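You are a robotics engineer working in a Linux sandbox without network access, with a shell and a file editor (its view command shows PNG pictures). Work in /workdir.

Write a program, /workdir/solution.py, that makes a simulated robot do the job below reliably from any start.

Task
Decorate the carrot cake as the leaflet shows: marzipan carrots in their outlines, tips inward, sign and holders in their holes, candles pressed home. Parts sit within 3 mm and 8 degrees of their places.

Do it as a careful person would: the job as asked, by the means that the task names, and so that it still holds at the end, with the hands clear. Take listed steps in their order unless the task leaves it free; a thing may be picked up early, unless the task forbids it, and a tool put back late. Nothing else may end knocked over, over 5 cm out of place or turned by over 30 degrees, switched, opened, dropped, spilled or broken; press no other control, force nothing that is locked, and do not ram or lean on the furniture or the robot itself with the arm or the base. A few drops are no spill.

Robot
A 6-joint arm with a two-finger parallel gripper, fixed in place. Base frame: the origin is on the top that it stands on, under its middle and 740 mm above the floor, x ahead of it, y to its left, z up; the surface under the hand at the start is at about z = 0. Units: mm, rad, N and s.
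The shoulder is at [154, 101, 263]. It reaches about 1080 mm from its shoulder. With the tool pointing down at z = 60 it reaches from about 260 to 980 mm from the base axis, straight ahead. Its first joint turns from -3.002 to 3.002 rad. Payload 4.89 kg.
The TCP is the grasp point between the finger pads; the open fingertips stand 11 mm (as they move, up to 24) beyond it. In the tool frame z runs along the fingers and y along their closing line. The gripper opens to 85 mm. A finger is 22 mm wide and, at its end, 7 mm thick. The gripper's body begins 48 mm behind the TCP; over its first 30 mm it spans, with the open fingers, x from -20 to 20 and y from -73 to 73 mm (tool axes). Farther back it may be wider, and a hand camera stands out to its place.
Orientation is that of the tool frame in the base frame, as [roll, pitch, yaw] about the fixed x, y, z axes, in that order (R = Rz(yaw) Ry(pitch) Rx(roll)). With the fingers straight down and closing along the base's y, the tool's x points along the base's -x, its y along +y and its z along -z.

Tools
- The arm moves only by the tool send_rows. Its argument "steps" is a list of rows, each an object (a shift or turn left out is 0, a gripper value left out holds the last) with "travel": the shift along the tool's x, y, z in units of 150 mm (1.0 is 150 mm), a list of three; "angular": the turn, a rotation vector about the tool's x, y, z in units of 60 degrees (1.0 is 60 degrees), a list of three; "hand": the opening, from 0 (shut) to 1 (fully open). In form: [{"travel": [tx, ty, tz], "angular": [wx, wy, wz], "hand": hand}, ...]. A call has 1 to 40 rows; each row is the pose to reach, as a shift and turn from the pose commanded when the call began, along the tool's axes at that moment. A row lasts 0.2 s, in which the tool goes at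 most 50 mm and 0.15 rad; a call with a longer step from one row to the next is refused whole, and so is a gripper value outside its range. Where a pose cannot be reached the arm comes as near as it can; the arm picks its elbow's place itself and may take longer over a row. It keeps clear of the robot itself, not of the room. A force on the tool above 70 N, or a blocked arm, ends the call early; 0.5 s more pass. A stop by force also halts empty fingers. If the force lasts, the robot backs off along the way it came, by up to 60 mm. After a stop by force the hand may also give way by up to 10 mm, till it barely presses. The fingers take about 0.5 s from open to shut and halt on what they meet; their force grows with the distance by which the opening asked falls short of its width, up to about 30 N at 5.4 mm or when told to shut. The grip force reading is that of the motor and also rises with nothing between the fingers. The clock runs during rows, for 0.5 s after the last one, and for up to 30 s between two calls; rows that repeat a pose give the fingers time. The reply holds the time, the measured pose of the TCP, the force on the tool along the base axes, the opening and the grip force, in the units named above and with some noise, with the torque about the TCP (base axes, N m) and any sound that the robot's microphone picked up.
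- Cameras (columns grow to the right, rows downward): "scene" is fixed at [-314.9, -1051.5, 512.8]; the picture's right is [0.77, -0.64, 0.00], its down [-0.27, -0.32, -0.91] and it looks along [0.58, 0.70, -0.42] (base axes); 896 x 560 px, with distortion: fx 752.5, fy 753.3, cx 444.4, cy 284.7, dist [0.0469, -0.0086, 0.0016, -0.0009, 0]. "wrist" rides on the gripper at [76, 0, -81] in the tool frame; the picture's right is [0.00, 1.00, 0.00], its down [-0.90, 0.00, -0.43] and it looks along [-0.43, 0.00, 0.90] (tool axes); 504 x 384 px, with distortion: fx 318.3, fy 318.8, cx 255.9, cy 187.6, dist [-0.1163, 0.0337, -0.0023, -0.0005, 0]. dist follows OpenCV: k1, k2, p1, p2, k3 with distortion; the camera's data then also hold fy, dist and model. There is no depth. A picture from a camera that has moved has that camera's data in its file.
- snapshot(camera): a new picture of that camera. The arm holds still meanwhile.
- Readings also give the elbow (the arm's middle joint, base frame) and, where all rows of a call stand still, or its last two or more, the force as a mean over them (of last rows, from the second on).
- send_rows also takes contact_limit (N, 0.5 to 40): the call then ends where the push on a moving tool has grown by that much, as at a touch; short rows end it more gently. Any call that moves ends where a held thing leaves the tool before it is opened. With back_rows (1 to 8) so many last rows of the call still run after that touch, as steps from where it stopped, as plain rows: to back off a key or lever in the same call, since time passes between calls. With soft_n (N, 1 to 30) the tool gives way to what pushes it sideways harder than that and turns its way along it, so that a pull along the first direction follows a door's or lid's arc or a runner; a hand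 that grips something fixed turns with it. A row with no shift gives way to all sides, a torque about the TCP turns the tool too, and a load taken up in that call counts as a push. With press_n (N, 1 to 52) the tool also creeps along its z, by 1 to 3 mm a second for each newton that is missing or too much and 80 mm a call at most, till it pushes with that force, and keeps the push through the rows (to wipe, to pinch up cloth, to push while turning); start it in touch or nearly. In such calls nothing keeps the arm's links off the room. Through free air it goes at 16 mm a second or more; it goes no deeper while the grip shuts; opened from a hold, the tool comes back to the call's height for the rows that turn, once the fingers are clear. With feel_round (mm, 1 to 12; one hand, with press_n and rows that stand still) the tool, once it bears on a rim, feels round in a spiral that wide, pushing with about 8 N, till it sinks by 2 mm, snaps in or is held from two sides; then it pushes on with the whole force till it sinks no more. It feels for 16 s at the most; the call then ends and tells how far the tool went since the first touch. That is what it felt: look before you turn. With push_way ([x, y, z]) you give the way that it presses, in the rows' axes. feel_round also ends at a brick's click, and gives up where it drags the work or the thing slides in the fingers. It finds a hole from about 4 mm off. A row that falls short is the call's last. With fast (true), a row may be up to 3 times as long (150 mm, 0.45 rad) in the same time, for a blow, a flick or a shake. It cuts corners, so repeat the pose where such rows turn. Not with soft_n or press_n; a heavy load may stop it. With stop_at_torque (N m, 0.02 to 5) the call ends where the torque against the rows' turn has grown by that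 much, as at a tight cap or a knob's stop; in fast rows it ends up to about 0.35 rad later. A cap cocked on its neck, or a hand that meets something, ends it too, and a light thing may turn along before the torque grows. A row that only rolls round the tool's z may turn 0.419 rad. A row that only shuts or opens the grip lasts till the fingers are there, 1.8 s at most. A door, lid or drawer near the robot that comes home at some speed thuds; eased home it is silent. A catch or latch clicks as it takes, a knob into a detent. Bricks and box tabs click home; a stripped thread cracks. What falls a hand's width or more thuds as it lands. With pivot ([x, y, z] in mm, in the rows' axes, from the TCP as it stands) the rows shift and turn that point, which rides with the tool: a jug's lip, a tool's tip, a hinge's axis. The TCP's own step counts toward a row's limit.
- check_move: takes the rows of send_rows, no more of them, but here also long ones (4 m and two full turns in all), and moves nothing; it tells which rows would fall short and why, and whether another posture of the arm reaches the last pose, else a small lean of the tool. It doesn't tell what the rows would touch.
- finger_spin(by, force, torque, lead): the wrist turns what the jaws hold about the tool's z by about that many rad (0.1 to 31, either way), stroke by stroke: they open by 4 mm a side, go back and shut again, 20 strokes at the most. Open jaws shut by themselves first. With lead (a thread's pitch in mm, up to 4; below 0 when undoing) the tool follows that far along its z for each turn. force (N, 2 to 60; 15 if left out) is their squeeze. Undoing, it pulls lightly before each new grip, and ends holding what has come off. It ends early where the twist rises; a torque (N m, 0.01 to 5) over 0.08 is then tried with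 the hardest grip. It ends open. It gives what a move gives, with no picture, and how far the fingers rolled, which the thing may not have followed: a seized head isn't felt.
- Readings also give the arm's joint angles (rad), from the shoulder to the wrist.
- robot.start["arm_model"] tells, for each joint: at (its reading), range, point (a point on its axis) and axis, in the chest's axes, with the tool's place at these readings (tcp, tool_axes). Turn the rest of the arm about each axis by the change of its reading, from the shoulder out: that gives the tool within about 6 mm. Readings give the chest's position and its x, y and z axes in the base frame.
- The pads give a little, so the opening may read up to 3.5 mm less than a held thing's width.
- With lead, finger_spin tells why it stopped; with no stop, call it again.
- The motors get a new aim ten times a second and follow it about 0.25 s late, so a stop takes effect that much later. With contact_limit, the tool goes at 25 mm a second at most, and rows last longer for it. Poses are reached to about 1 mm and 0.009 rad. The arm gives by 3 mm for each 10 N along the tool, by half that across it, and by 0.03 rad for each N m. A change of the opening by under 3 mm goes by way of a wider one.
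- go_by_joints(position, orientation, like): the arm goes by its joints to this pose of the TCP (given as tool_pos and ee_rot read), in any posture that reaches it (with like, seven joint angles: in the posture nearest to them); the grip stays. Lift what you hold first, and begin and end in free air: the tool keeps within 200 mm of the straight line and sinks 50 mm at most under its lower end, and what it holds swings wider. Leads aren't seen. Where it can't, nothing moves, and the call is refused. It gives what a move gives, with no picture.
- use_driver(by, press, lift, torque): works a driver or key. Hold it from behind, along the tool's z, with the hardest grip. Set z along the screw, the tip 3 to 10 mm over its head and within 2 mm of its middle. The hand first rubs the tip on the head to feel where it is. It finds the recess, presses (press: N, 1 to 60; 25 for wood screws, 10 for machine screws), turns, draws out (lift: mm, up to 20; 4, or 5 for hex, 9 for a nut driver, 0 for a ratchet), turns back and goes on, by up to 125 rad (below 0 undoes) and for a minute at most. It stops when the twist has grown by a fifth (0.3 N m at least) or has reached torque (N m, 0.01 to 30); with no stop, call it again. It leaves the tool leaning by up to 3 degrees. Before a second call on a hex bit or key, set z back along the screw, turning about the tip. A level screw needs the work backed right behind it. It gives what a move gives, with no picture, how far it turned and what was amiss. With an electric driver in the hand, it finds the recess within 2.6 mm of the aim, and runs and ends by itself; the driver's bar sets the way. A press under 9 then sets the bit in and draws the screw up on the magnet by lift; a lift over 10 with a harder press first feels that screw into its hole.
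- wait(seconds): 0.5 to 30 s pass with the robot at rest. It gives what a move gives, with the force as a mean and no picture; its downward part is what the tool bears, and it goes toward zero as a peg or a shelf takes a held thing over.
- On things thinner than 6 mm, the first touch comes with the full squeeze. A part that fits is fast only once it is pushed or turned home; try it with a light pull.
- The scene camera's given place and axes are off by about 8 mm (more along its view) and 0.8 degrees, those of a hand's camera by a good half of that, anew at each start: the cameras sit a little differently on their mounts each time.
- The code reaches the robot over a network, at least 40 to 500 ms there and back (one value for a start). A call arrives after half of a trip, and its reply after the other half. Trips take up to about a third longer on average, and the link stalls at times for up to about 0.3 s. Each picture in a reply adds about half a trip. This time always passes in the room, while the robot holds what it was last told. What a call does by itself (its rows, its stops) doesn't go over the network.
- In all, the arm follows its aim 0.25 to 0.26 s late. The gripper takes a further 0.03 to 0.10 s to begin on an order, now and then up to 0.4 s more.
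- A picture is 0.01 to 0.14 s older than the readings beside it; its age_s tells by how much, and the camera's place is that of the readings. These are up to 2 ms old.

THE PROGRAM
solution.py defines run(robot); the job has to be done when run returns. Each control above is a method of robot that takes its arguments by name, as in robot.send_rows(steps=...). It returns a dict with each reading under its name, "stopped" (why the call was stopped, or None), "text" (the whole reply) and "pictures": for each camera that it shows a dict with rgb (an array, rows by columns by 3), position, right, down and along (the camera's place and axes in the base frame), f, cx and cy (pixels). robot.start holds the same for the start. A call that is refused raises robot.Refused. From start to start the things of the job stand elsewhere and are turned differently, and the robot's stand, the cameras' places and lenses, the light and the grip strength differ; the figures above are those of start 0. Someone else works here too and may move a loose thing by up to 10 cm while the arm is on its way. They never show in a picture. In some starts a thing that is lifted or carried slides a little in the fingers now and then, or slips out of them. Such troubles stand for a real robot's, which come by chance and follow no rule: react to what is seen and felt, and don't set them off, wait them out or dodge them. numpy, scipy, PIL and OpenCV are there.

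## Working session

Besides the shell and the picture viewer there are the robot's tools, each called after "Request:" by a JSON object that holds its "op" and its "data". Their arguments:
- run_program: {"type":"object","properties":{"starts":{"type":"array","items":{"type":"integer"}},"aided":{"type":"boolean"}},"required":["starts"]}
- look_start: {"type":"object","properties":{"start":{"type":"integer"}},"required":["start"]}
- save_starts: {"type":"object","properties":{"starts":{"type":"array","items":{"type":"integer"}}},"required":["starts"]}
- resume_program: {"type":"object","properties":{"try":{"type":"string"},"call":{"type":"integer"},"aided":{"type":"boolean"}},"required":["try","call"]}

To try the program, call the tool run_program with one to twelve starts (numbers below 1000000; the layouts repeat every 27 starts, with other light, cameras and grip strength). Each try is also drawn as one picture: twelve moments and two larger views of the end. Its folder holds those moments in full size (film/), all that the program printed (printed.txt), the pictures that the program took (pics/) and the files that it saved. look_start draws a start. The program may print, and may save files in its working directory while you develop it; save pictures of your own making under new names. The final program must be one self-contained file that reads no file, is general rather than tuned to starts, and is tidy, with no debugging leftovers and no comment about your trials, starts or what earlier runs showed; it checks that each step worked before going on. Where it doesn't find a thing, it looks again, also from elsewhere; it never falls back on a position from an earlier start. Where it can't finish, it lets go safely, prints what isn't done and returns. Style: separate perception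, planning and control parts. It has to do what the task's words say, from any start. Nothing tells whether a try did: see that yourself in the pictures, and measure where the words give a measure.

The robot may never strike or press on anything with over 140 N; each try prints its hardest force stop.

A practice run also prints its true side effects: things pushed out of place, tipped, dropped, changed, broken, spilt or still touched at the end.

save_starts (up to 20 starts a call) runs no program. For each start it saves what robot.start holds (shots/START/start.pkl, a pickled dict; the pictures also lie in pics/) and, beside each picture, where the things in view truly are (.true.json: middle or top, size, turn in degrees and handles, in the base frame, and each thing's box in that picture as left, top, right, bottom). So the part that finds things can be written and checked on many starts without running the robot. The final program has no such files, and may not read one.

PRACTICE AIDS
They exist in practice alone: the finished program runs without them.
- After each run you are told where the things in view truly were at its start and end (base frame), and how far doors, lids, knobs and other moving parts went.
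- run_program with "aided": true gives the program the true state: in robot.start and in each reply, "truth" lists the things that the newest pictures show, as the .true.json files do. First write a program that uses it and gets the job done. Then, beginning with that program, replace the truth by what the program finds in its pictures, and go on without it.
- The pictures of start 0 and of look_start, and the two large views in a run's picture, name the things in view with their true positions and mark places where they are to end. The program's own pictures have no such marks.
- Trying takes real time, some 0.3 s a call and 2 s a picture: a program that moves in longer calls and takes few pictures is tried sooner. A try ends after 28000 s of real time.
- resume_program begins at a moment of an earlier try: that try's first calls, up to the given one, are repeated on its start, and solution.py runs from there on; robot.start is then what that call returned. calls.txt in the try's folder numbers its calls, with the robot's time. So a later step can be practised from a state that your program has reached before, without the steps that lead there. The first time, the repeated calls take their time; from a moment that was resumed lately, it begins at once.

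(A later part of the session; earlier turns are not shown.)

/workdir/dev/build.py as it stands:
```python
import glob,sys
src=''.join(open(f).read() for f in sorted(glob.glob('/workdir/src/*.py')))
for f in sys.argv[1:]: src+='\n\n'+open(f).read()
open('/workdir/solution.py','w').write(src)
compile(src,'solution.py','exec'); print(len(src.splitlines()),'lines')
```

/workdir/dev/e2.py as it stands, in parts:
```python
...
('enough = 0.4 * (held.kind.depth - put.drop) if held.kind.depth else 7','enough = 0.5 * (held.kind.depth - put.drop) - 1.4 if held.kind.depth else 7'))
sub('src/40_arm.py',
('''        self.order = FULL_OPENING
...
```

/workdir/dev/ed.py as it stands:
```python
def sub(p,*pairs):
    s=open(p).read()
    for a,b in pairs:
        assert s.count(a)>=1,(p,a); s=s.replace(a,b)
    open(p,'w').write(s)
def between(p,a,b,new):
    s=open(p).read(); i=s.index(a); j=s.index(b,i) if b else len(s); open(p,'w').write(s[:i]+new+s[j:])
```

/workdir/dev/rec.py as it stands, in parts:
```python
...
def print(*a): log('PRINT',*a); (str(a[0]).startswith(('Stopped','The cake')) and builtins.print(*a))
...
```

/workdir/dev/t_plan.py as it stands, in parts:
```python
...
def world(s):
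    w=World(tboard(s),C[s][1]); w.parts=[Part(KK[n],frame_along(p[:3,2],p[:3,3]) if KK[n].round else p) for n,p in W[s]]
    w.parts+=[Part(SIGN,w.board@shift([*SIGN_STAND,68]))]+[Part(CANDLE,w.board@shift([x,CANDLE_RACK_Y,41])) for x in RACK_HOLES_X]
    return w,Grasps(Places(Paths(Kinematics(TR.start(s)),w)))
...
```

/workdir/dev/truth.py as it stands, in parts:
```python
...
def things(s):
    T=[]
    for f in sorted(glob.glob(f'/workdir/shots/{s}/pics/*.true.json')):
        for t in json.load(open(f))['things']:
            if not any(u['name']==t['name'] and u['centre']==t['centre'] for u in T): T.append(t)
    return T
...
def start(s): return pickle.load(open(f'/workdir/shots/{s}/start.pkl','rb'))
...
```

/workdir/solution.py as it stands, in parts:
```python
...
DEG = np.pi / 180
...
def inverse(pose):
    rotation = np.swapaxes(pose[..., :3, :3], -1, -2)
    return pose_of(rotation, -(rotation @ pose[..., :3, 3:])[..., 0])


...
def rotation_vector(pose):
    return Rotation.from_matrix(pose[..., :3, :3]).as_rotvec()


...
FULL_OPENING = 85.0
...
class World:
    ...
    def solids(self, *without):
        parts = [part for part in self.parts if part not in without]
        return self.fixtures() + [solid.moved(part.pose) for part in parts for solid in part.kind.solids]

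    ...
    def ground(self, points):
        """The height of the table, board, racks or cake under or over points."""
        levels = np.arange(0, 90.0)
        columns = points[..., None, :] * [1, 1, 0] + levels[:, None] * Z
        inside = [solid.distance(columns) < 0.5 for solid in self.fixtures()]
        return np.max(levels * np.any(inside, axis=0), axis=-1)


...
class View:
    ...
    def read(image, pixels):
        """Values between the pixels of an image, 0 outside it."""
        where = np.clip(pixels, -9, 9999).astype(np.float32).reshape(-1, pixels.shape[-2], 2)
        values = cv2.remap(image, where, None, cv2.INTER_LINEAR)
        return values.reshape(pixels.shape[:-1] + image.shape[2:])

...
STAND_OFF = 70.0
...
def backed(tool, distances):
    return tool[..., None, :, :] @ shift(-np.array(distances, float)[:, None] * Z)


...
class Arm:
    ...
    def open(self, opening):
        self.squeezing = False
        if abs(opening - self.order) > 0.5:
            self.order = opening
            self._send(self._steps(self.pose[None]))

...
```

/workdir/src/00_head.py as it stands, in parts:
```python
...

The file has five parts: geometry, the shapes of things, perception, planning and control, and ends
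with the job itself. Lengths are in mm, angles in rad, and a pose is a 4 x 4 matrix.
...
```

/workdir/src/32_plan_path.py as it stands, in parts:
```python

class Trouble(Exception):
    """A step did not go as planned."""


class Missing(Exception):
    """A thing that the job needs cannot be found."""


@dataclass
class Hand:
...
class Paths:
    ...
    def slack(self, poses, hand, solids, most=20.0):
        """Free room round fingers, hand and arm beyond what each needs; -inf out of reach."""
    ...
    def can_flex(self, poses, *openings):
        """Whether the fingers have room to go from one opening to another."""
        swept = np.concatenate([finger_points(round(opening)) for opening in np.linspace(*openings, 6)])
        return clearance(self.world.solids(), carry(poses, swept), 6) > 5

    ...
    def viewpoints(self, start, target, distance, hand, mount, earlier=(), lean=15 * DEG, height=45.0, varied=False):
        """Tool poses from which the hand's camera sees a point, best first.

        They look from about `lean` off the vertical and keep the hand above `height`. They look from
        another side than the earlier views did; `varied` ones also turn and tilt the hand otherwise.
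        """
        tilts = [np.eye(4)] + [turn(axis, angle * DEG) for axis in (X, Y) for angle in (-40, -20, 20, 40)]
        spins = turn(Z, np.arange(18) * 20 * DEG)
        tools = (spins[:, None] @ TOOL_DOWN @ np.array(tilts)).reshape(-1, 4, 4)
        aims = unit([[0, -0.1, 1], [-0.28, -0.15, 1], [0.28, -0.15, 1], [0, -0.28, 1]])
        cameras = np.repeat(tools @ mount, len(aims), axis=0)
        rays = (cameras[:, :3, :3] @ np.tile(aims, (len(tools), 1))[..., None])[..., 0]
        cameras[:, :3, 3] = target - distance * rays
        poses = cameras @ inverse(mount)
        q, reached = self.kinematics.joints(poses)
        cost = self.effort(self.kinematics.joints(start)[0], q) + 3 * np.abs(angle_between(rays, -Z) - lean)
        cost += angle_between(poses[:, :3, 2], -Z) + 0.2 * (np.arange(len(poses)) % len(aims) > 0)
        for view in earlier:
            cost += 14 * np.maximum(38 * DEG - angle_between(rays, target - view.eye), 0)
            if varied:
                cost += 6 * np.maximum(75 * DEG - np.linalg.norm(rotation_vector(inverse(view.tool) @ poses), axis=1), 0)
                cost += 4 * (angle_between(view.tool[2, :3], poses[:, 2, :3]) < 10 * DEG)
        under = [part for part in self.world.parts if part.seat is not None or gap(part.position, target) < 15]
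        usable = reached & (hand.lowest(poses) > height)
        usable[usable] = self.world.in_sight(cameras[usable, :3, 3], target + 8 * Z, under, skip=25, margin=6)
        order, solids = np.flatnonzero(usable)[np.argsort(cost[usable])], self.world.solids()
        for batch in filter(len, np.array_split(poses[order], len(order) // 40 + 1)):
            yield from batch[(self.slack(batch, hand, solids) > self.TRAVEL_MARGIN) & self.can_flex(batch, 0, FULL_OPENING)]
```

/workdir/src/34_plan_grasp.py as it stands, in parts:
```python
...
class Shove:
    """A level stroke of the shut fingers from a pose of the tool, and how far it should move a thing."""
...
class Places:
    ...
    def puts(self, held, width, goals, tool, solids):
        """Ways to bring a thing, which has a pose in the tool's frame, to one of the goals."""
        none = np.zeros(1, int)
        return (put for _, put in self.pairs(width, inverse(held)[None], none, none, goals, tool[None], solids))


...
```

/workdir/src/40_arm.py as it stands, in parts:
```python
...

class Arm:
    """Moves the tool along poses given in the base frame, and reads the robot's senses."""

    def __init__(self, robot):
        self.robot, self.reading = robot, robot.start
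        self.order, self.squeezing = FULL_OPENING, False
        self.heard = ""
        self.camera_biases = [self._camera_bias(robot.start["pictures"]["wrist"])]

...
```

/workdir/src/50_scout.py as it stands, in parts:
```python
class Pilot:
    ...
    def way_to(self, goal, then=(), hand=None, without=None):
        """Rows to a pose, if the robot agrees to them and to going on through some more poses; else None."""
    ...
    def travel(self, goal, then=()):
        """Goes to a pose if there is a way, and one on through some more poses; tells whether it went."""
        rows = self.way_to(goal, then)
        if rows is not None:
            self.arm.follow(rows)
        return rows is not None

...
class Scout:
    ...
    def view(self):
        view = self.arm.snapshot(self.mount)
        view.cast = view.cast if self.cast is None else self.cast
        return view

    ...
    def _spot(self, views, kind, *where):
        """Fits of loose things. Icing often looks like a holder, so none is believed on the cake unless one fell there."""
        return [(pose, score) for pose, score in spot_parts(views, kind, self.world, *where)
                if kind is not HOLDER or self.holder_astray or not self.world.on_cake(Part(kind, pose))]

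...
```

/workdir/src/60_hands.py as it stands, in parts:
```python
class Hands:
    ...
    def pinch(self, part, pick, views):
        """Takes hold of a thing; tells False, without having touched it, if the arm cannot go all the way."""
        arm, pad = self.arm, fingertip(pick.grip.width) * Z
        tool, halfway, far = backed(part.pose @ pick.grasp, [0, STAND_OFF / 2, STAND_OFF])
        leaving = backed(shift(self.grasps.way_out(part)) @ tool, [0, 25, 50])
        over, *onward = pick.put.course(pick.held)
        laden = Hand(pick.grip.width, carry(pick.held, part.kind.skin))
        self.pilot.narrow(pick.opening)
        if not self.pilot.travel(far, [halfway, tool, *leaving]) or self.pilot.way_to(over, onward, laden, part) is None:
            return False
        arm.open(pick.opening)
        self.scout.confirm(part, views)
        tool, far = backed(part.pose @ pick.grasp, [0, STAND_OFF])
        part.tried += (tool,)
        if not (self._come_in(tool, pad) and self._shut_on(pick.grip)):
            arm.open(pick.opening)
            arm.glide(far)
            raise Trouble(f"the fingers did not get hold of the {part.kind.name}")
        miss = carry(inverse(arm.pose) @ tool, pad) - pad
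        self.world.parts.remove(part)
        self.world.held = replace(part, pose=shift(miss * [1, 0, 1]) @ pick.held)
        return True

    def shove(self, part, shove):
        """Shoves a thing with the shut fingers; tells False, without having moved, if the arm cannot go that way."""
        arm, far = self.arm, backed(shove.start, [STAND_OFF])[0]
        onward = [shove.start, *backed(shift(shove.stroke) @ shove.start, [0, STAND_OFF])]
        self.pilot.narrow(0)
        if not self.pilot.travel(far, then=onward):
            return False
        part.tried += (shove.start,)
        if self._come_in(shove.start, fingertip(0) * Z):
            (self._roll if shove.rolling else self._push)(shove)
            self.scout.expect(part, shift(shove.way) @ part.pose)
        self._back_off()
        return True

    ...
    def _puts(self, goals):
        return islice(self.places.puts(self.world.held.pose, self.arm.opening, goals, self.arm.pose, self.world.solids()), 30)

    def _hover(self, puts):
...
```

```bash
cd /workdir && cat src/34_plan_grasp.py; awk 'length>120{print FILENAME":"FNR": "length}' src/*.py
```

```text
LEAST_ROOM = 1.0
STAND_OFF = 70.0
LET_GO = 8.0
FIRM, WEAK = 0.5, 0.2


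def attitudes(headings, tilts, leans):
    """Turns of the tool from straight down: leans about its closing line, tilts of that line, headings."""
    heading, tilt, lean = grid(headings, tilts, leans).T * DEG
    return turn(Z, heading) @ turn(X, tilt) @ turn(Y, lean) @ TOOL_DOWN


def on_tiptoe(turns, opening):
    """The tool, so turned, with the lowest part of its fingertips at the origin."""
    tips = carry(turns, finger_points(opening)[:8])
    lowest = tips[..., 2].min(axis=1, keepdims=True)
    shares = ramp(tips[..., 2] - lowest, 9, 0)[..., None]
    return shift(-np.c_[(shares * tips[..., :2]).sum(axis=1) / shares.sum(axis=1), lowest]) @ turns


@lru_cache(maxsize=None)
def grasps_of(grip, least_hold):
    """Tool poses in a thing's frame for a grip, their costs, and a number that equally turned ones share."""
    spins, pitches = np.array(list(grip.spins)) * DEG, np.arange(24) * 15 * DEG
    turns = (turn(Z, spins)[:, None] @ turn(Y, pitches)).reshape(-1, 4, 4)
    tip, depths = fingertip(grip.width), np.r_[np.arange(0.2, 5.1, 0.8), 7, 9, 13, 17]
    pads = grid([-8.5, -7, -5.5, -4, -2, 0, 2, 4, 5.5, 7, 8.5], [0], tip - depths + grip.thickness / 2.5)
    poses = (turns[:, None] @ shift(-pads)).reshape(-1, 4, 4)
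    x, _, z = np.moveaxis(carry(inverse(poses), np.linspace(-0.5, 0.5, 9)[:, None] * grip.length * Z), -1, 0)
    inside = np.minimum(PAD_HALF_WIDTH - np.abs(x), tip - z) + grip.thickness / 2
    hold = grip.firmness * np.mean(0.8 * ramp(inside, -0.5, 2.5) + 0.2 * ramp(inside, 2.5, 7), axis=1)
    costs = 5 * (1 - hold) + 0.03 * np.abs(x.mean(axis=1))
    costs += np.repeat(list(grip.spins.values()), len(pitches) * len(pads))
    kept = hold > least_hold
    return grip.frame @ poses[kept], costs[kept], np.flatnonzero(kept) // len(pads)


def tilt_cost(z_up):
    """What it costs to lean the tool, by the upward share of its z axis."""
    return 0.8 * np.arccos(np.clip(-z_up, -1, 1)) ** 2


def tightness(room):
    """What it costs to have so little room round the hand."""
    return np.where(room > LEAST_ROOM, 0.6 * np.maximum(2.2 - room, 0) + 0.02 * np.maximum(10 - room, 0), np.inf)


def backed(tool, distances):
    return tool[..., None, :, :] @ shift(-np.array(distances, float)[:, None] * Z)


def cheapest(costs, groups):
    """The index of the cheapest in each group, cheapest first."""
    order = np.argsort(costs)
    return order[np.sort(np.unique(groups[order], return_index=True)[1])]


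def untried(part, tools):
    """Which tool poses differ from all in which a thing has been handled."""
    return ~np.any([np.zeros(len(tools), bool), *(alike(tools, tried, 9, 20 * DEG) for tried in part.tried)], axis=0)


@dataclass
class Put:
    """Where to let a thing go: its pose, the shift up to where it hovers first, and the seat (or -1) below."""

    pose: np.ndarray
    way_in: np.ndarray
    seat: int
    drop: float

    def moved(self, move):
        return replace(self, pose=move @ self.pose)

    def course(self, held):
        """The tool's poses when it hovers, when it lets go and when it has backed off."""
        tool, far = backed(self.pose @ inverse(held), [0, STAND_OFF])
        return shift(self.way_in) @ tool, tool, far


@dataclass
class Goals:
    """Several puts, field by field, and their costs."""

    poses: np.ndarray
    ways_in: np.ndarray
    seats: np.ndarray
    drops: np.ndarray
    costs: np.ndarray

    def put(self, index):
        return Put(self.poses[index], self.ways_in[index], self.seats[index], self.drops[index])


@dataclass
class Pick:
    """How to take a thing, and a put that can follow."""

    grip: Grip
    grasp: np.ndarray       # the tool's pose in the frame of the thing as it lies
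    held: np.ndarray        # the thing's pose in the tool's frame, once the pads have turned it
    opening: float
    put: Put


@dataclass
class Shove:
    """A level stroke of the shut fingers from a pose of the tool, and how far it should move a thing."""

    start: np.ndarray
    stroke: np.ndarray
    way: np.ndarray
    rolling: bool = False   # whether the fingertips bear on the thing's top


class Places:
    """Chooses where a thing is to be let go: on the cake, or on open ground from which it can be taken better."""

    RELEASES = attitudes([0], np.arange(-55, 56, 11), np.arange(-75, 76, 15))
    USUAL_PINCHES = shift(3 * Z) @ on_tiptoe(attitudes(np.arange(0, 360, 45), [0], [-40, -20, 0, 20, 40]), 32)

    def __init__(self, paths):
        self.paths, self.world, self.kinematics = paths, paths.world, paths.kinematics

    def seats(self, kind):
        """The free places on the cake. Candles fill those by the sign first, which only an upright hand reaches."""
        spins = np.arange(0, 360, 15 if kind.round else 360)
        seats, drops, spins = grid(self.world.free_seats(kind), kind.drops, spins).T
        seats, costs = seats.astype(int), np.array([kind.drops[drop] for drop in drops])
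        costs -= 0.01 * np.array(kind.seats)[seats, 0, 3] * (kind is CANDLE)
        poses = self.world.cake @ np.array(kind.seats)[seats] @ shift(drops[:, None] * Z) @ turn(Z, spins * DEG)
        return Goals(poses, (kind.depth + 25) * poses[:, :3, 2], seats, drops, costs)

    def access(self, spots, solids):
        """The share of the usual pinches for which there is room at each of some spots on the ground."""
        tools = backed(shift(spots)[:, None] @ self.USUAL_PINCHES, [0, STAND_OFF])
        return np.mean(self.paths.slack(tools, Hand(32), solids, 3).min(axis=2) > LEAST_ROOM, axis=1)

    def open_ground(self, kind, near, without=None):
        """Spots of bare, level ground that the hand can reach from most sides, the best ones near a point."""
        solids, radius = self.world.solids(without), 1.3 * np.linalg.norm(kind.skin, axis=1).max() + 4
        flat = grid(np.arange(-240, 111, 43), np.arange(-350, 351, 50))
        flat = flat[~within(flat, PAPER[0] - 35, PAPER[1] + 35)]
        spots = carry(self.world.board, np.c_[flat, BOARD_TOP * within(flat, 40 - BOARD_HALF, BOARD_HALF - 40)])
        spots = spots[clearance(solids, spots[:, None] + lathe(*grid(np.linspace(0, radius, 5), [6])), 6) > 5]
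        return spots[np.argsort(np.linalg.norm(spots - near, axis=1) - 1200 * self.access(spots, solids))[:8]]

    def releases(self, kind, width, grasps):
        """For each grasp and attitude: what it costs to let go so, the TCP's height, and the thing's fall."""
        ups = self.RELEASES[:, 2, :3] @ np.swapaxes(grasps[:, :3, :3], 1, 2)
        touching = kind.height(ups) + dot(ups, grasps[:, None, :3, 3])
        lowest = np.minimum(*(Hand(opening).lowest(self.RELEASES, 3) for opening in (width, width + LET_GO)))
        heights = np.maximum(touching + 0.5, 1.3 * LEAST_ROOM - lowest)
        falls = heights - touching
        costs = kind.awkward(ups) + falls / 5 + np.maximum(falls - 12, 0) + 0.3 * tilt_cost(self.RELEASES[:, 2, 2])
        return costs, heights, falls

    def benches(self, kind, width, grasp, spots):
        """Poses over some spots from which a thing, held by a grasp, falls so that it lies well."""
        costs, heights, falls = (values[0] for values in self.releases(kind, width, grasp[None]))
        headings = np.arange(0, 360, 30) + self.paths.random.integers(30)
        spot, heading, way = grid(range(len(spots)), headings, np.argsort(costs)[:12]).astype(int).T
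        tools = shift(spots[spot] + heights[way, None] * Z) @ turn(Z, heading * DEG) @ self.RELEASES[way]
        return Goals(tools @ inverse(grasp), np.tile(40 * Z, (len(way), 1)), np.full(len(way), -1), falls[way],
                     3 * costs[way] + 0.1 * spot)

    def _room(self, tools, ways_in, width, solids):
        """The least room that the hand has as it comes down to some poses, lets go and backs off."""
        entry = shift(ways_in[:, None] * np.array([[0], [0.5], [1]])) @ tools[:, None]
        leaving = backed(tools, [0, 20, 45, STAND_OFF])
        return np.minimum(self.paths.slack(entry, Hand(width), solids, 10).min(axis=1),
                          self.paths.slack(leaving, Hand(width + LET_GO), solids, 10).min(axis=1))

    def pairs(self, width, grasps, costs, groups, goals, starts, solids):
        """Pairs of a grasp's number and a put for which the hand has room, about the best first."""
        start_joints = self.kinematics.joints(starts)[0]
        tips = np.concatenate([finger_points(round(width + extra))[:8] for extra in (0, LET_GO)])
        x_up, y_up, z_up = (goals.poses[:, 2, :3] @ grasps[:, :3, axis].T for axis in range(3))
        bounds = costs + goals.costs[:, None] + tilt_cost(z_up) + 1.5 * np.maximum(-x_up, 0)
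        pairs = np.flatnonzero((z_up < -0.1) & (np.abs(y_up) < 0.85))
        pairs, tried = pairs[np.argsort(bounds.flat[pairs])], np.zeros(0, int)
        for first in range(0, min(len(pairs), 400000), 8000):
            goal, grasp = np.unravel_index(pairs[first:first + 8000], bounds.shape)
            tools, sorts = goals.poses[goal] @ grasps[grasp], groups[grasp] * len(goals.poses) + goal
            q, reached = self.kinematics.joints(tools)
            room = clearance(solids, carry(tools, tips), 10)
            totals = bounds[goal, grasp] + tightness(room) + 0.15 * self.paths.effort(start_joints[grasp], q)
            usable = np.flatnonzero(reached & (room > LEAST_ROOM) & ~np.isin(sorts, tried))
            usable = usable[cheapest(totals[usable], sorts[usable])]
            for batch in filter(len, np.array_split(usable, len(usable) // 150 + 1)):
                tried = np.r_[tried, sorts[batch]]
                room = self._room(tools[batch], goals.ways_in[goal[batch]], width, solids)
                for index in batch[np.argsort(totals[batch] + tightness(room))][:np.sum(room > LEAST_ROOM)]:
                    yield grasp[index], goals.put(goal[index])
                if len(tried) > 5000:
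                    return

    def puts(self, held, width, goals, tool, solids):
        """Ways to bring a thing, which has a pose in the tool's frame, to one of the goals."""
        none = np.zeros(1, int)
        return (put for _, put in self.pairs(width, inverse(held)[None], none, none, goals, tool[None], solids))


class Grasps:
    """Chooses how to pinch a thing so that it can be both taken and put down, or else how to shove it."""

    SKEWS = (0, 20, -20, 40, -40)
    SHOVERS = on_tiptoe(attitudes(np.arange(0, 360, 22.5), [-20, 0, 20], np.arange(-60, 61, 15)), 0)
    ROLLERS = on_tiptoe(attitudes([0, 180], [0, -20, 20], [0]), 0)

    def __init__(self, places):
        self.places, self.paths, self.world, self.kinematics = places, places.paths, places.world, places.kinematics

    def access(self, part):
        spot = np.r_[part.position[:2], self.world.ground(part.position)]
        return self.places.access(spot[None], self.world.solids(part))[0]

    def lies_well(self, part):
        """Whether a thing lies as it would if it had been laid on open ground."""
        return (part.kind is SIGN or part.kind.awkward(part.pose[2, :3]) < 0.5) and self.access(part) > 0.7

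    def way_out(self, part):
        """The shift that frees a thing: along its axis out of a hole, else straight up."""
        sunk = clearance(self.world.solids(part), carry(part.pose, part.kind.skin), 1) < -7
        return (part.kind.depth + 12) * part.pose[:3, 2] if sunk else 6 * Z

    def _taking(self, part, turned, width, grasps, solids):
        """What it costs to come in, pinch and leave by each grasp, and the opening to come with."""
        tools = turned @ grasps
        across = (carry(part.pose, part.kind.points) @ tools[:, :3, 1].T) - dot(tools[:, :3, 3], tools[:, :3, 1])
        needed = np.maximum(2 * np.round(np.abs(across).max(axis=0)), width)
        choices = np.minimum(needed + np.array([[16], [9], [5]]), FULL_OPENING)
        rooms = np.zeros(choices.shape)
        for opening in np.unique(choices):
            near = backed(tools[np.nonzero(choices == opening)[1]], [0, 12])
            rooms[choices == opening] = clearance(solids, carry(near, finger_points(round(opening))), 10).min(axis=1)
        widest = np.ptp(part.kind.points @ grasps[:, :3, 1].T, axis=0)
        shuts = (widest < width + 3) | (clearance(part.kind.solids, carry(grasps, finger_points(round(width))), 1) > 0)
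        costs = np.where(shuts, tightness(rooms) + [[0], [0.4], [1.2]], np.inf)
        openings, costs = choices[costs.argmin(axis=0), np.arange(len(tools))], costs.min(axis=0)
        lifted = shift(self.way_out(part)) @ tools
        course = np.concatenate([backed(tools, [0, 35, STAND_OFF]), backed(lifted, [0, 25, 50])], axis=1)
        for opening in np.unique(openings[np.isfinite(costs)]):
            some = (openings == opening) & np.isfinite(costs)
            costs[some] += 0.3 * tightness(self.paths.slack(course[some], Hand(opening), solids, 10).min(axis=1))
        loads = carry(course[:, 3:] @ inverse(grasps)[:, None], part.kind.points[::5])
        return np.where(clearance(solids, loads, 1).min(axis=1) > -0.5, costs, np.inf), openings

    def _lots(self, part, turned, grip, least_hold, solids, extra_cost):
        """Grasps by which a thing can be taken if the pads turn it so, with costs, groups and openings, in lots."""
        grasps, costs, groups = grasps_of(grip, least_hold)
        tools = turned @ grasps
        keep = (tools[:, 2, 2] < -0.15) & (np.abs(tools[:, 2, 1]) < 0.65)
        keep[keep] = self.kinematics.joints(tools[keep])[1] & untried(part, tools[keep])
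        keep[keep] = clearance(solids, carry(tools[keep], finger_points(round(grip.width))[:8]), 2) > LEAST_ROOM
        grasps, groups = grasps[keep], groups[keep]
        costs = costs[keep] + tilt_cost(tools[keep, 2, 2]) + 2 * np.abs(tools[keep, 2, 1])
        if len(grasps):
            best = cheapest(costs, groups)
            extras = dict(zip(groups[best], extra_cost(grasps[best])))
            costs = costs + [extras[group] for group in groups]
        order = np.argsort(costs)[:np.isfinite(costs).sum()]
        for first in range(0, len(order), 600):
            lot = order[first:first + 600]
            extra, openings = self._taking(part, turned, grip.width, grasps[lot], solids)
            fine = np.isfinite(extra)
            if fine.any():
                yield grasps[lot][fine], (costs[lot] + extra)[fine], groups[lot][fine], openings[fine]

    def for_seats(self, part, least_hold):
        """Ways to take a thing after which it can be put into a free place on the cake."""
        def from_above(grasps):
            return np.where((goals.poses[:, 2, :3] @ grasps[:, :3, 2].T).min(axis=0) < -0.1, 0, np.inf)

        solids, goals = self.world.solids(part), self.places.seats(part.kind)
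        for grip in part.kind.grips:
            offers = {}
            for grasps, costs, groups, openings in self._lots(part, part.pose, grip, least_hold, solids, from_above):
                starts = part.pose @ grasps
                for index, put in self.places.pairs(grip.width, grasps, costs, groups, goals, starts, solids):
                    offers[groups[index]] = offers.get(groups[index], 0) + 1
                    if offers[groups[index]] < 4:
                        yield Pick(grip, grasps[index], inverse(grasps[index]), openings[index], put)

    def _for_bench(self, part, turned, grip, least_hold, solids):
        """The best few grasps of a grip by which a thing can be taken and laid down well, with costs and openings."""
        def letting_go(grasps):
            return 1.5 * self.places.releases(part.kind, grip.width, grasps)[0].min(axis=1)

        for grasps, costs, groups, openings in self._lots(part, turned, grip, least_hold, solids, letting_go):
            return [(costs[index], grip, grasps[index], openings[index]) for index in cheapest(costs, groups)[:6]]
        return []

    def for_benches(self, part, least_hold):
        """Ways to take a thing to open ground; where no other will do, the pads turn it as they shut."""
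        solids, spots = self.world.solids(part), None
        pivot = shift(carry(part.pose, part.kind.grips[0].frame[:3, 3]))
        sunk = min(clearance(solids, carry(part.pose, part.kind.points), 0), 0)
        for skew in self.SKEWS:
            turned = pivot @ turn(Z, skew * DEG) @ inverse(pivot) @ part.pose
            if clearance(solids, carry(turned, part.kind.points), 0) < sunk - 1:
                continue
            options = [option for grip in part.kind.grips if not skew or grip.width < 40
                       for option in self._for_bench(part, turned, grip, least_hold, solids)]
            for _, grip, grasp, opening in sorted(options, key=lambda option: option[0]):
                spots = self.places.open_ground(part.kind, part.position, part) if spots is None else spots
                goals = self.places.benches(part.kind, grip.width, grasp, spots)
                for put in islice(self.places.puts(inverse(grasp), grip.width, goals, turned @ grasp, solids), 1):
                    yield Pick(grip, inverse(part.pose) @ turned @ grasp, inverse(grasp), opening, put)

    def rolls(self, part):
        """Ways to roll a carrot toward its flat side under the shut fingertips, the short way round first."""
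        solids, shell = self.world.solids(part), carry(part.pose, CARROT.shell)
        roll, side = np.arctan2(*part.pose[2, 1:3]), unit(np.cross(Z, part.pose[:3, 0]))
        over = np.r_[carry(part.pose, CARROT_GIRTH)[:2], shell[:, 2].max() + 3]
        for whole in (roll, roll - np.copysign(2 * np.pi, roll))[:1 + (abs(roll) > 100 * DEG)]:
            angle = np.copysign(min(abs(whole) + 10 * DEG, 135 * DEG), whole)
            way = CARROT_RADIUS * angle * carry(turn(Z, CARROT_TAPER / 2 * angle), side)
            if clearance(solids, shell + 2 * Z + way * np.linspace(0.2, 1.2, 6)[:, None, None], 0).min() < 0:
                continue
            starts = shift(over - way / 2) @ turn(Z, np.arctan2(way[1], way[0])) @ self.ROLLERS
            sweep = shift(np.linspace(-7 * Z, 2 * way - 7 * Z, 4)) @ starts[:, None]
            course = np.concatenate([sweep, backed(starts, [STAND_OFF]), backed(sweep[:, -1], [STAND_OFF])], axis=1)
            free = (self.paths.slack(course, Hand(0), solids, 3).min(axis=1) > LEAST_ROOM) & untried(part, starts)
            yield from (Shove(start, 2 * way, way, rolling=True) for start in sorted(starts[free], key=lambda t: t[2, 2]))

    def shoves(self, part):
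        """Ways to shove a thing that cannot be pinched to where the hand has more room, best first."""
        solids, shell = self.world.solids(part), carry(part.pose, part.kind.shell)
        ways = np.concatenate([circle(length, count=16) for length in (25, 45, 70)])
        tracks = shell + 2 * Z + (ways[:, None] * np.linspace(0.1, 1, 6)[:, None])[:, :, None]
        ways = ways[clearance(solids, tracks, 0).min(axis=1) > -0.5]
        ends = part.position + ways
        ends[:, 2] = self.world.ground(ends)
        worth = self.places.access(ends, solids) - self.access(part) - np.linalg.norm(ways, axis=1) / 1000
        strokes = [stroke for index in np.argsort(-worth)[:min(np.sum(worth > 0), 20)]
                   for stroke in self._strokes(part, shell, ways[index], -4 * worth[index], solids)]
        return [shove for _, shove in sorted(strokes, key=lambda stroke: stroke[0])]

    def _strokes(self, part, shell, way, base_cost, solids):
        """The best few strokes, with their costs, that meet a thing squarely and move it by a way."""
        ahead, middle = unit(way), carry(part.pose, part.kind.grips[0].frame[:3, 3])
        floor = self.world.ground(shell[shell[:, 2].argmin()])
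        tools = np.concatenate([shift([*middle[:2], floor + lift]) @ self.SHOVERS for lift in (1.2, BOARD_TOP + 1.2)])
        ends = shift(np.array([-20 * ahead, way - 10 * ahead]))[:, None] @ tools
        keep = self.kinematics.joints(ends)[1].all(axis=0)
        keep &= clearance(solids, carry(ends, finger_points(0)[:8]), 2).min(axis=0) > LEAST_ROOM
        tools, steps = tools[keep], np.arange(-60, 1, 3.0)
        # The gap between fingers and thing shrinks as fast as the fingers go if they meet it squarely.
        tip = fingertip(0)
        fingers = Solid.box(np.eye(4), [-PAD_HALF_WIDTH, -7, tip - 60], [PAD_HALF_WIDTH, 7, tip])
        gaps = fingers.distance(carry(inverse(shift(steps[:, None] * ahead) @ tools[:, None]), shell[::2])).min(axis=2)
        rows, touch = np.arange(len(tools)), np.argmax(gaps < 2, axis=1)
        square = (gaps[rows, touch - 1] - gaps[rows, touch]) / 3
        starts = shift((steps[touch] - 9)[:, None] * ahead) @ tools
        strokes = way + (9 + gaps[rows, touch])[:, None] * ahead
        costs = base_cost + 4 * (1 - square) + tilt_cost(tools[:, 2, 2])
        chosen = np.flatnonzero((touch > 0) & (square > 0.7) & untried(part, starts))
        chosen = chosen[np.argsort(costs[chosen])][:150]
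        if not len(chosen):
            return []
        sweep = shift(strokes[chosen, None] * np.linspace(0, 1, 6)[:, None]) @ starts[chosen, None]
        course = np.concatenate([sweep, backed(sweep[:, -1], [35, STAND_OFF])], axis=1)
        coming = backed(starts[chosen], [0, 15, 35, STAND_OFF])
        room = np.minimum(self.paths.slack(course, Hand(0), solids, 3).min(axis=1),
                          self.paths.slack(coming, Hand(0), self.world.solids(), 3).min(axis=1))
        return [(costs[index], Shove(starts[index], strokes[index], way)) for index in chosen[room > LEAST_ROOM][:2]]
src/32_plan_path.py:155: 121
src/32_plan_path.py:162: 124
src/34_plan_grasp.py:327: 122
src/50_scout.py:235: 123
src/60_hands.py:21: 121
src/60_hands.py:85: 126
```

```bash
cd /workdir && grep -l CRASHED runs/*/printed.txt | tail -5; cat > dev/e1.py <<'E'
from ed import *
sub('src/32_plan_path.py',('''                cost += 6 * np.maximum(75 * DEG - np.linalg.norm(rotation_vector(inverse(view.tool) @ poses), axis=1), 0)
''','''                turned = np.linalg.norm(rotation_vector(inverse(view.tool) @ poses), axis=1)
                cost += 6 * np.maximum(75 * DEG - turned, 0)
'''),('''            yield from batch[(self.slack(batch, hand, solids) > self.TRAVEL_MARGIN) & self.can_flex(batch, 0, FULL_OPENING)]
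''','''            roomy = self.slack(batch, hand, solids) > self.TRAVEL_MARGIN
            yield from batch[roomy & self.can_flex(batch, 0, FULL_OPENING)]
'''))
sub('src/34_plan_grasp.py',('''            yield from (Shove(start, 2 * way, way, rolling=True) for start in sorted(starts[free], key=lambda t: t[2, 2]))
''','''            for start in sorted(starts[free], key=lambda tool: tool[2, 2]):
                yield Shove(start, 2 * way, way, rolling=True)
'''))
sub('src/50_scout.py',('''"""Fits of loose things. Icing often looks like a holder, so none is believed on the cake unless one fell there."""''','''"""Fits of loose things. Icing can look like a holder, so none counts on the cake unless one fell there."""'''))
sub('src/60_hands.py',('''        if not self.pilot.travel(far, [halfway, tool, *leaving]) or self.pilot.way_to(over, onward, laden, part) is None:
''','''        there = self.pilot.travel(far, [halfway, tool, *leaving])
        if not there or self.pilot.way_to(over, onward, laden, part) is None:
'''),('''        return islice(self.places.puts(self.world.held.pose, self.arm.opening, goals, self.arm.pose, self.world.solids()), 30)
''','''        puts = self.places.puts(self.world.held.pose, self.arm.opening, goals, self.arm.pose, self.world.solids())
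        return islice(puts, 30)
'''))
E
./py dev/e1.py; ./py dev/build.py; cat > dev/lint.py <<'E'
import ast,collections
s=open('/workdir/solution.py').read(); t=ast.parse(s)
use=collections.Counter(); defs=set()
for n in ast.walk(t):
    if isinstance(n,ast.Name) and isinstance(n.ctx,ast.Load): use[n.id]+=1
    elif isinstance(n,ast.Attribute):
        if isinstance(n.ctx,ast.Load): use[n.attr]+=1
        else: defs.add(n.attr)
    elif isinstance(n,(ast.FunctionDef,ast.ClassDef)): defs.add(n.name)
    elif isinstance(n,ast.alias): defs.add(n.asname or n.name)
    elif isinstance(n,ast.Name): defs.add(n.id)
print('unused:',sorted(d for d in defs if not use[d]))
for f in ast.walk(t):
    if isinstance(f,ast.FunctionDef):
        L={n.id for n in ast.walk(f) if isinstance(n,ast.Name) and isinstance(n.ctx,ast.Load)}
        S={n.id for n in ast.walk(f) if isinstance(n,ast.Name) and isinstance(n.ctx,ast.Store)}|{a.arg for a in f.args.args}
        u=S-L-{'_','self'}
        if u: print(f.name,u)
print('long',[i+1 for i,l in enumerate(s.split('\n')) if len(l)>120]); import re
print('blank3',[s[:m.start()].count('\n') for m in re.finditer(r'\n\n\n\n',s)])
print('sect',[s[:m.start()].count('\n') for m in re.finditer(r'[^\n]\n\n# ====',s)])
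E
./py dev/lint.py; cat src/22_find.py | head -200
```

```text
runs/018_start0/printed.txt
runs/018_start28/printed.txt
runs/018_start30/printed.txt
runs/018_start31/printed.txt
2620 lines
unused: ['_', '__init__']
shove {'arm'}
long []
blank3 [232, 1302]
sect [16, 177, 1228]


class Plan:
    """Colour evidence from some views, laid out on a level plane."""

    def __init__(self, views, colours, middle, reach, cell):
        self.cell, steps = cell, np.arange(-reach, reach + cell / 2, cell)
        self.points = middle + np.stack(np.broadcast_arrays(steps[None], steps[:, None], 0), axis=-1)
        total, count = 0, 0
        for view in views:
            pixels = view.project(self.points)
            layers = np.stack([view.clear * view.colour(name) for name in colours] + [view.clear], axis=-1)
            values = view.read(layers, pixels)
            total, count = total + values[..., :-1], count + values[..., -1:]
        self.evidence = (total / np.maximum(count, 1)).astype(np.float32)

    def match(self, pattern, radius, turns):
        """The pose at which a pattern (points -> weights of the colours) fits best, and its score."""
        half = int(radius / self.cell)
        steps = np.arange(-half, half + 1) * self.cell
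        flat = np.stack(np.meshgrid(steps, steps), axis=-1)
        best = (-np.inf, None)
        for angle in np.arange(turns) * 2 * np.pi / turns:
            weights = pattern(flat @ turn(Z, angle)[:2, :2]).astype(np.float32)
            scores = cv2.matchTemplate(self.evidence, weights, cv2.TM_CCORR) / np.maximum(weights, 0).sum()
            _, score, _, (column, row) = cv2.minMaxLoc(scores)
            if score > best[0]:
                best = (score, shift(self.points[row + half, column + half]) @ turn(Z, angle))
        return best[1], best[0]


def board_pattern(points):
    """Weights of wood, table and cream round the board's middle."""
    board, paper = within(points, -BOARD_HALF, BOARD_HALF), within(points, *PAPER)
    border = within(points, -BOARD_HALF - 50, BOARD_HALF + 50) & ~board
    leaflet = border & within(points, [BOARD_HALF[0], -200], [np.inf, 200])
    areas = np.stack([board & ~paper, paper, border & ~leaflet, leaflet], axis=-1)
    return areas @ np.array([[1, -1, 0], [-1, -1, 1], [-1, 0.3, 0], [-0.5, -0.5, 0.5]])


def find_board(views):
    """The board's rough pose, or None."""
    plan = Plan(views, ("wood", "table", "cream"), np.array([300, 0, BOARD_TOP]), 1050, 5.0)
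    pose, score = plan.match(board_pattern, 350, 120)
    return shift([0, 0, -BOARD_TOP]) @ pose if score > 0.25 else None


def border_marks(view, world, reach):
    """Where the wood ends at the board's edge and at the paper, sought up to `reach` mm to either side."""
    marks, steps = [], np.linspace(-reach - 2, reach + 2, 41)
    for (low, high), sense, step_down in (((-BOARD_HALF, BOARD_HALF), 1, BOARD_TOP), (PAPER, -1, 0)):
        points, directions = along_polygon(corners([*low, BOARD_TOP], [*high, BOARD_TOP])[[0, 4, 6, 2]], 10)
        outward = sense * np.cross(directions, Z)
        points[:, 2] -= step_down * (dot(carry(inverse(world.board), view.eye) - points, outward) > 0)
        pixels = view.project(carry(world.board, points[:, None] + outward[:, None] * steps[:, None]))
        wood = view.read(view.colour("wood"), pixels)
        fall = np.minimum(wood[:, :-8], wood[:, 2:-6]) - np.maximum(wood[:, 6:-2], wood[:, 8:])
        fall = np.maximum(fall - 0.5, 0) * (view.read(view.clear, pixels).min(axis=1, keepdims=True) > 0.5)
        fall *= np.abs(np.arange(fall.shape[1]) - fall.argmax(axis=1)[:, None]) < 4
        found = points + outward * (fall @ steps[4:-4] / np.maximum(fall.sum(axis=1), 1e-6))[:, None]
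        placed = carry(world.board, points)
        seen = (fall.sum(axis=1) > 0) & world.in_sight(view.eye, placed + Z)
        normals = normals_in(view, placed, directions @ world.board[:3, :3].T)
        marks.append(Marks(view, points[seen], view.project(carry(world.board, found))[seen], normals[seen]))
    return [some for some in marks if len(some.points)]


def fit_board(views, world):
    """The board's pose near the believed one, and the count of marks that bear it out."""
    belief, trial = Belief(world.board, [15, 15, 0.01, 1e-5, 1e-5, 0.03]), World(world.board, world.cake)
    for reach in (60, 40, 25, 12, 6, 4):
        marks = [some for view in views for some in border_marks(view, trial, reach)]
        trial.board = adjust(trial.board, marks, belief, reach / 5)
    return trial.board, sum(np.sum(np.abs(some.misfit(trial.board)) < 3) for some in marks)


def colour_cast(views, board=None):
    """The tones that white has in these views, as told by the table, which is less red than all round it."""
    points, samples = grid(np.arange(-200, 1000, 8), np.arange(-900, 600, 8), [0]), []
    if board is not None:
        local = carry(inverse(board), points)[:, :2]
        points = points[within(local, *BARE_TABLE) & ~within(local, -BOARD_HALF - 40, BOARD_HALF + 40)]
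    for view in views:
        pixels = view.project(points)
        light, red, blue = (view.read(tone, pixels) for tone in view.tones)
        samples.append(np.c_[red, blue][(view.read(view.clear, pixels) > 0.9) & (light > 60) & (light < 245)])
    samples = np.concatenate(samples)
    if len(samples) < 50:
        return views[0].cast
    return np.median(samples[samples[:, 0] < np.percentile(samples[:, 0], 20) + 0.05], axis=0) - TABLE_TONES


def outline_points(spacing):
    """Points on the three outlines in the cake's frame, and the lines' directions there."""
    points, directions = along_polygon(np.c_[OUTLINE, np.full(len(OUTLINE), OUTLINE_LEVEL)], spacing)
    turns = turn(Z, np.array(OUTLINE_HEADINGS))
    return carry(turns, points).reshape(-1, 3), carry(turns, directions).reshape(-1, 3)


def cake_pattern(points):
    """Weights of ring, outline and cream on the cake's top; it may be decorated or bare."""
    ring = KDTree(RINGS[:, :2]).query(points)[0] < RING_RADIUS + 1
    line = KDTree(outline_points(1.0)[0][:, :2]).query(points)[0]
    icing = (np.linalg.norm(points, axis=-1) < 72) & ~ring & (line > 3)
    areas = np.stack([ring, line < 3, icing, icing & (line > 11)], axis=-1)
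    return areas @ np.array([[4, 0, 0], [0, 6, 0], [0, -0.6, 0.15], [-0.8, 0, 0]])


def spot_cake(view, near, reach):
    """The rough pose of what looks most like the cake within `reach` of a point, and its score."""
    middle = np.array([*near[:2], BOARD_TOP + RING_LEVEL])
    return Plan([view], ("ring", "outline", "cream"), middle, reach + 80, 2.5).match(cake_pattern, 75, 90)


def ring_marks(view, cake, free):
    """The middles of those rings that a view shows whole."""
    patch = grid(*[np.arange(-9, 9.1, 0.75)] * 2, [0])
    patch = patch[np.linalg.norm(patch, axis=1) < 9]
    middles = RINGS.copy()
    for _ in range(5):
        pixels = view.project(carry(cake, middles[:, None] + patch))
        weights = view.read(view.colour("ring"), pixels)
        middles += weights @ patch / np.maximum(weights.sum(axis=1, keepdims=True), 1)
    share = weights.mean(axis=1) / (RING_RADIUS / 9) ** 2
    whole = (view.read(free, pixels).min(axis=1) > 0.5) & (share > 0.65) & (share < 1.5)
    return Marks(view, np.repeat(RINGS[whole], 2, axis=0),
                 np.repeat(view.project(carry(cake, middles[whole])), 2, axis=0),
                 np.tile(np.eye(2), (whole.sum(), 1)), weight=3.0)


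def outline_marks(view, cake, free, reach):
    """The middle of the outlines' piping, sought up to `reach` mm to either side."""
    points, directions = outline_points(6.0)
    across, steps = np.cross(directions, Z), np.linspace(-reach, reach, 21)
    pixels = view.project(carry(cake, points[:, None] + across[:, None] * steps[:, None]))
    profile = view.read(view.colour("outline"), pixels)
    weights = np.maximum(profile - 0.5 * profile.max(axis=1, keepdims=True), 0)
    seen = (profile.max(axis=1) > 0.12) & (view.read(free, pixels).min(axis=1) > 0.5)
    seen &= weights[:, [0, -1]].max(axis=1) == 0
    found = points + across * (weights @ steps / np.maximum(weights.sum(axis=1), 1e-6))[:, None]
    normals = normals_in(view, carry(cake, points), directions @ cake[:3, :3].T)
    return Marks(view, points[seen], view.project(carry(cake, found))[seen], normals[seen])


def cake_marks(views, cake, covers, reach):
    """Marks on the cake's top wherever none of the convex shapes in `covers` hides it."""
    marks = []
    for view in views:
        free = view.clear * view.uncovered(covers, 1)
        marks += [ring_marks(view, cake, free), outline_marks(view, cake, free, reach)]
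    return [some for some in marks if len(some.points)]


def fit_cake(views, belief, covers=()):
    """The cake's pose near a believed one, and the marks that bear it out."""
    cake = belief.pose
    for reach, tolerance in ((7, 3), (6, 2), (5, 1), (3.5, 0.7), (3, 0.5)):
        marks = cake_marks(views, cake, covers, reach)
        cake = adjust(cake, marks, belief, tolerance)
    return cake, marks


def support(all_marks, pose):
    """The weighted count of marks that agree with a pose."""
    return sum(marks.weight * np.sum(np.abs(marks.misfit(pose)) < 1) for marks in all_marks)


def cake_alone(view, near):
    """The cake's pose by one close view of its bare top, and the marks; None if it is not there."""
    cake, marks = fit_cake([view], Belief(spot_cake(view, near, 130)[0], [10, 10, 6, 0.1, 0.1, 0.1]))
    return (cake, marks) if support(marks, cake) > 45 else None


def calibrate(views, all_marks, cake):
    """The camera's mount and the cake's pose that bring marks from several views into line."""
    mount = CAMERA_MOUNT
    nominal = Belief(CAMERA_MOUNT, [8, 8, 8, 0.015, 0.015, 0.015])
    for tolerance in (10, 10, 3, 1, 0.5, 0.5, 0.5):
        slopes, misfits = nominal.rows(mount)
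        rows = [(np.c_[np.zeros((6, 6)), slopes], misfits)]
        too_high = cake[2, 3] - BOARD_TOP - RING_LEVEL
        if angle_between(cake[:3, 2], Z) < 1.5 * DEG and abs(too_high) < 6:    # it stands flat on the board
            rows.append((np.r_[cake[2, :3], np.zeros(9)][None] / 0.2, [too_high / 0.2]))
        for marks in all_marks:
            misfit = marks.misfit(cake)
            weights = robust_weights(marks, misfit, tolerance)
            slopes = np.c_[marks.slopes(cake, cake), -marks.slopes(cake, marks.view.camera)]
            rows.append((slopes * weights[:, None], misfit * weights))
        step = solve(rows)
        cake, mount = nudged(cake, step[:6]), nudged(mount, step[6:])
        for view in views:
            view.camera = view.tool @ mount
    return mount, cake
```

```bash
cd /workdir && cat > dev/e1.py <<'E'
from ed import *
sub('src/60_hands.py',('arm, far = self.arm, backed(shove.start, [STAND_OFF])[0]','far = backed(shove.start, [STAND_OFF])[0]'))
exc='''class Trouble(Exception):
    """A step did not go as planned."""


class Missing(Exception):
    """A thing that the job needs cannot be found."""


'''
sub('src/32_plan_path.py',(exc,''))
sub('src/40_arm.py',('class Arm:',exc+'class Arm:'))
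between('src/00_head.py','The file has five parts','"""\nimport','''The robot finds the board, measures the cake together with its own hand camera, and then fills one place
after another: it looks for a thing, pinches it, sees how it sits in the fingers, feels it into its
place and inspects the cake. A thing that lies badly is first rolled, shoved or laid on open ground.

The parts of the file: geometry, shapes, perception, planning, control and the job. Lengths are in mm,
angles in rad, and a pose is a 4 x 4 matrix.
''')
sub('dev/build.py',("for f in sys.argv[1:]","import re\nsrc=re.sub(r'\\n{3,}','\\n\\n\\n',re.sub(r'\\n\\n+(# ===)',r'\\n\\n\\n\\1',src))\nfor f in sys.argv[1:]"))
E
./py dev/e1.py; ./py dev/build.py; ./py dev/lint.py; head -24 solution.py; ./py dev/build.py dev/rec.py; df -h /workdir | tail -1
```

```text
2625 lines
unused: ['_', '__init__']
long []
blank3 []
sect []
"""Decorates the carrot cake in the leaflet's order: carrots, holders, sign, candles.

The robot finds the board, measures the cake together with its own hand camera, and then fills one place
after another: it looks for a thing, pinches it, sees how it sits in the fingers, feels it into its
place and inspects the cake. A thing that lies badly is first rolled, shoved or laid on open ground.

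The parts of the file: geometry, shapes, perception, planning, control and the job. Lengths are in mm,
angles in rad, and a pose is a 4 x 4 matrix.
"""
import re
from contextlib import suppress
from dataclasses import dataclass, field, replace
from functools import cached_property, lru_cache
from itertools import chain, islice, product
from typing import Callable

import cv2
import numpy as np
from scipy import ndimage
from scipy.spatial import ConvexHull, KDTree
from scipy.spatial.transform import Rotation


# ======================================================================================
2719 lines
/dev/vda        252G  2.6G   79G   4% /
```

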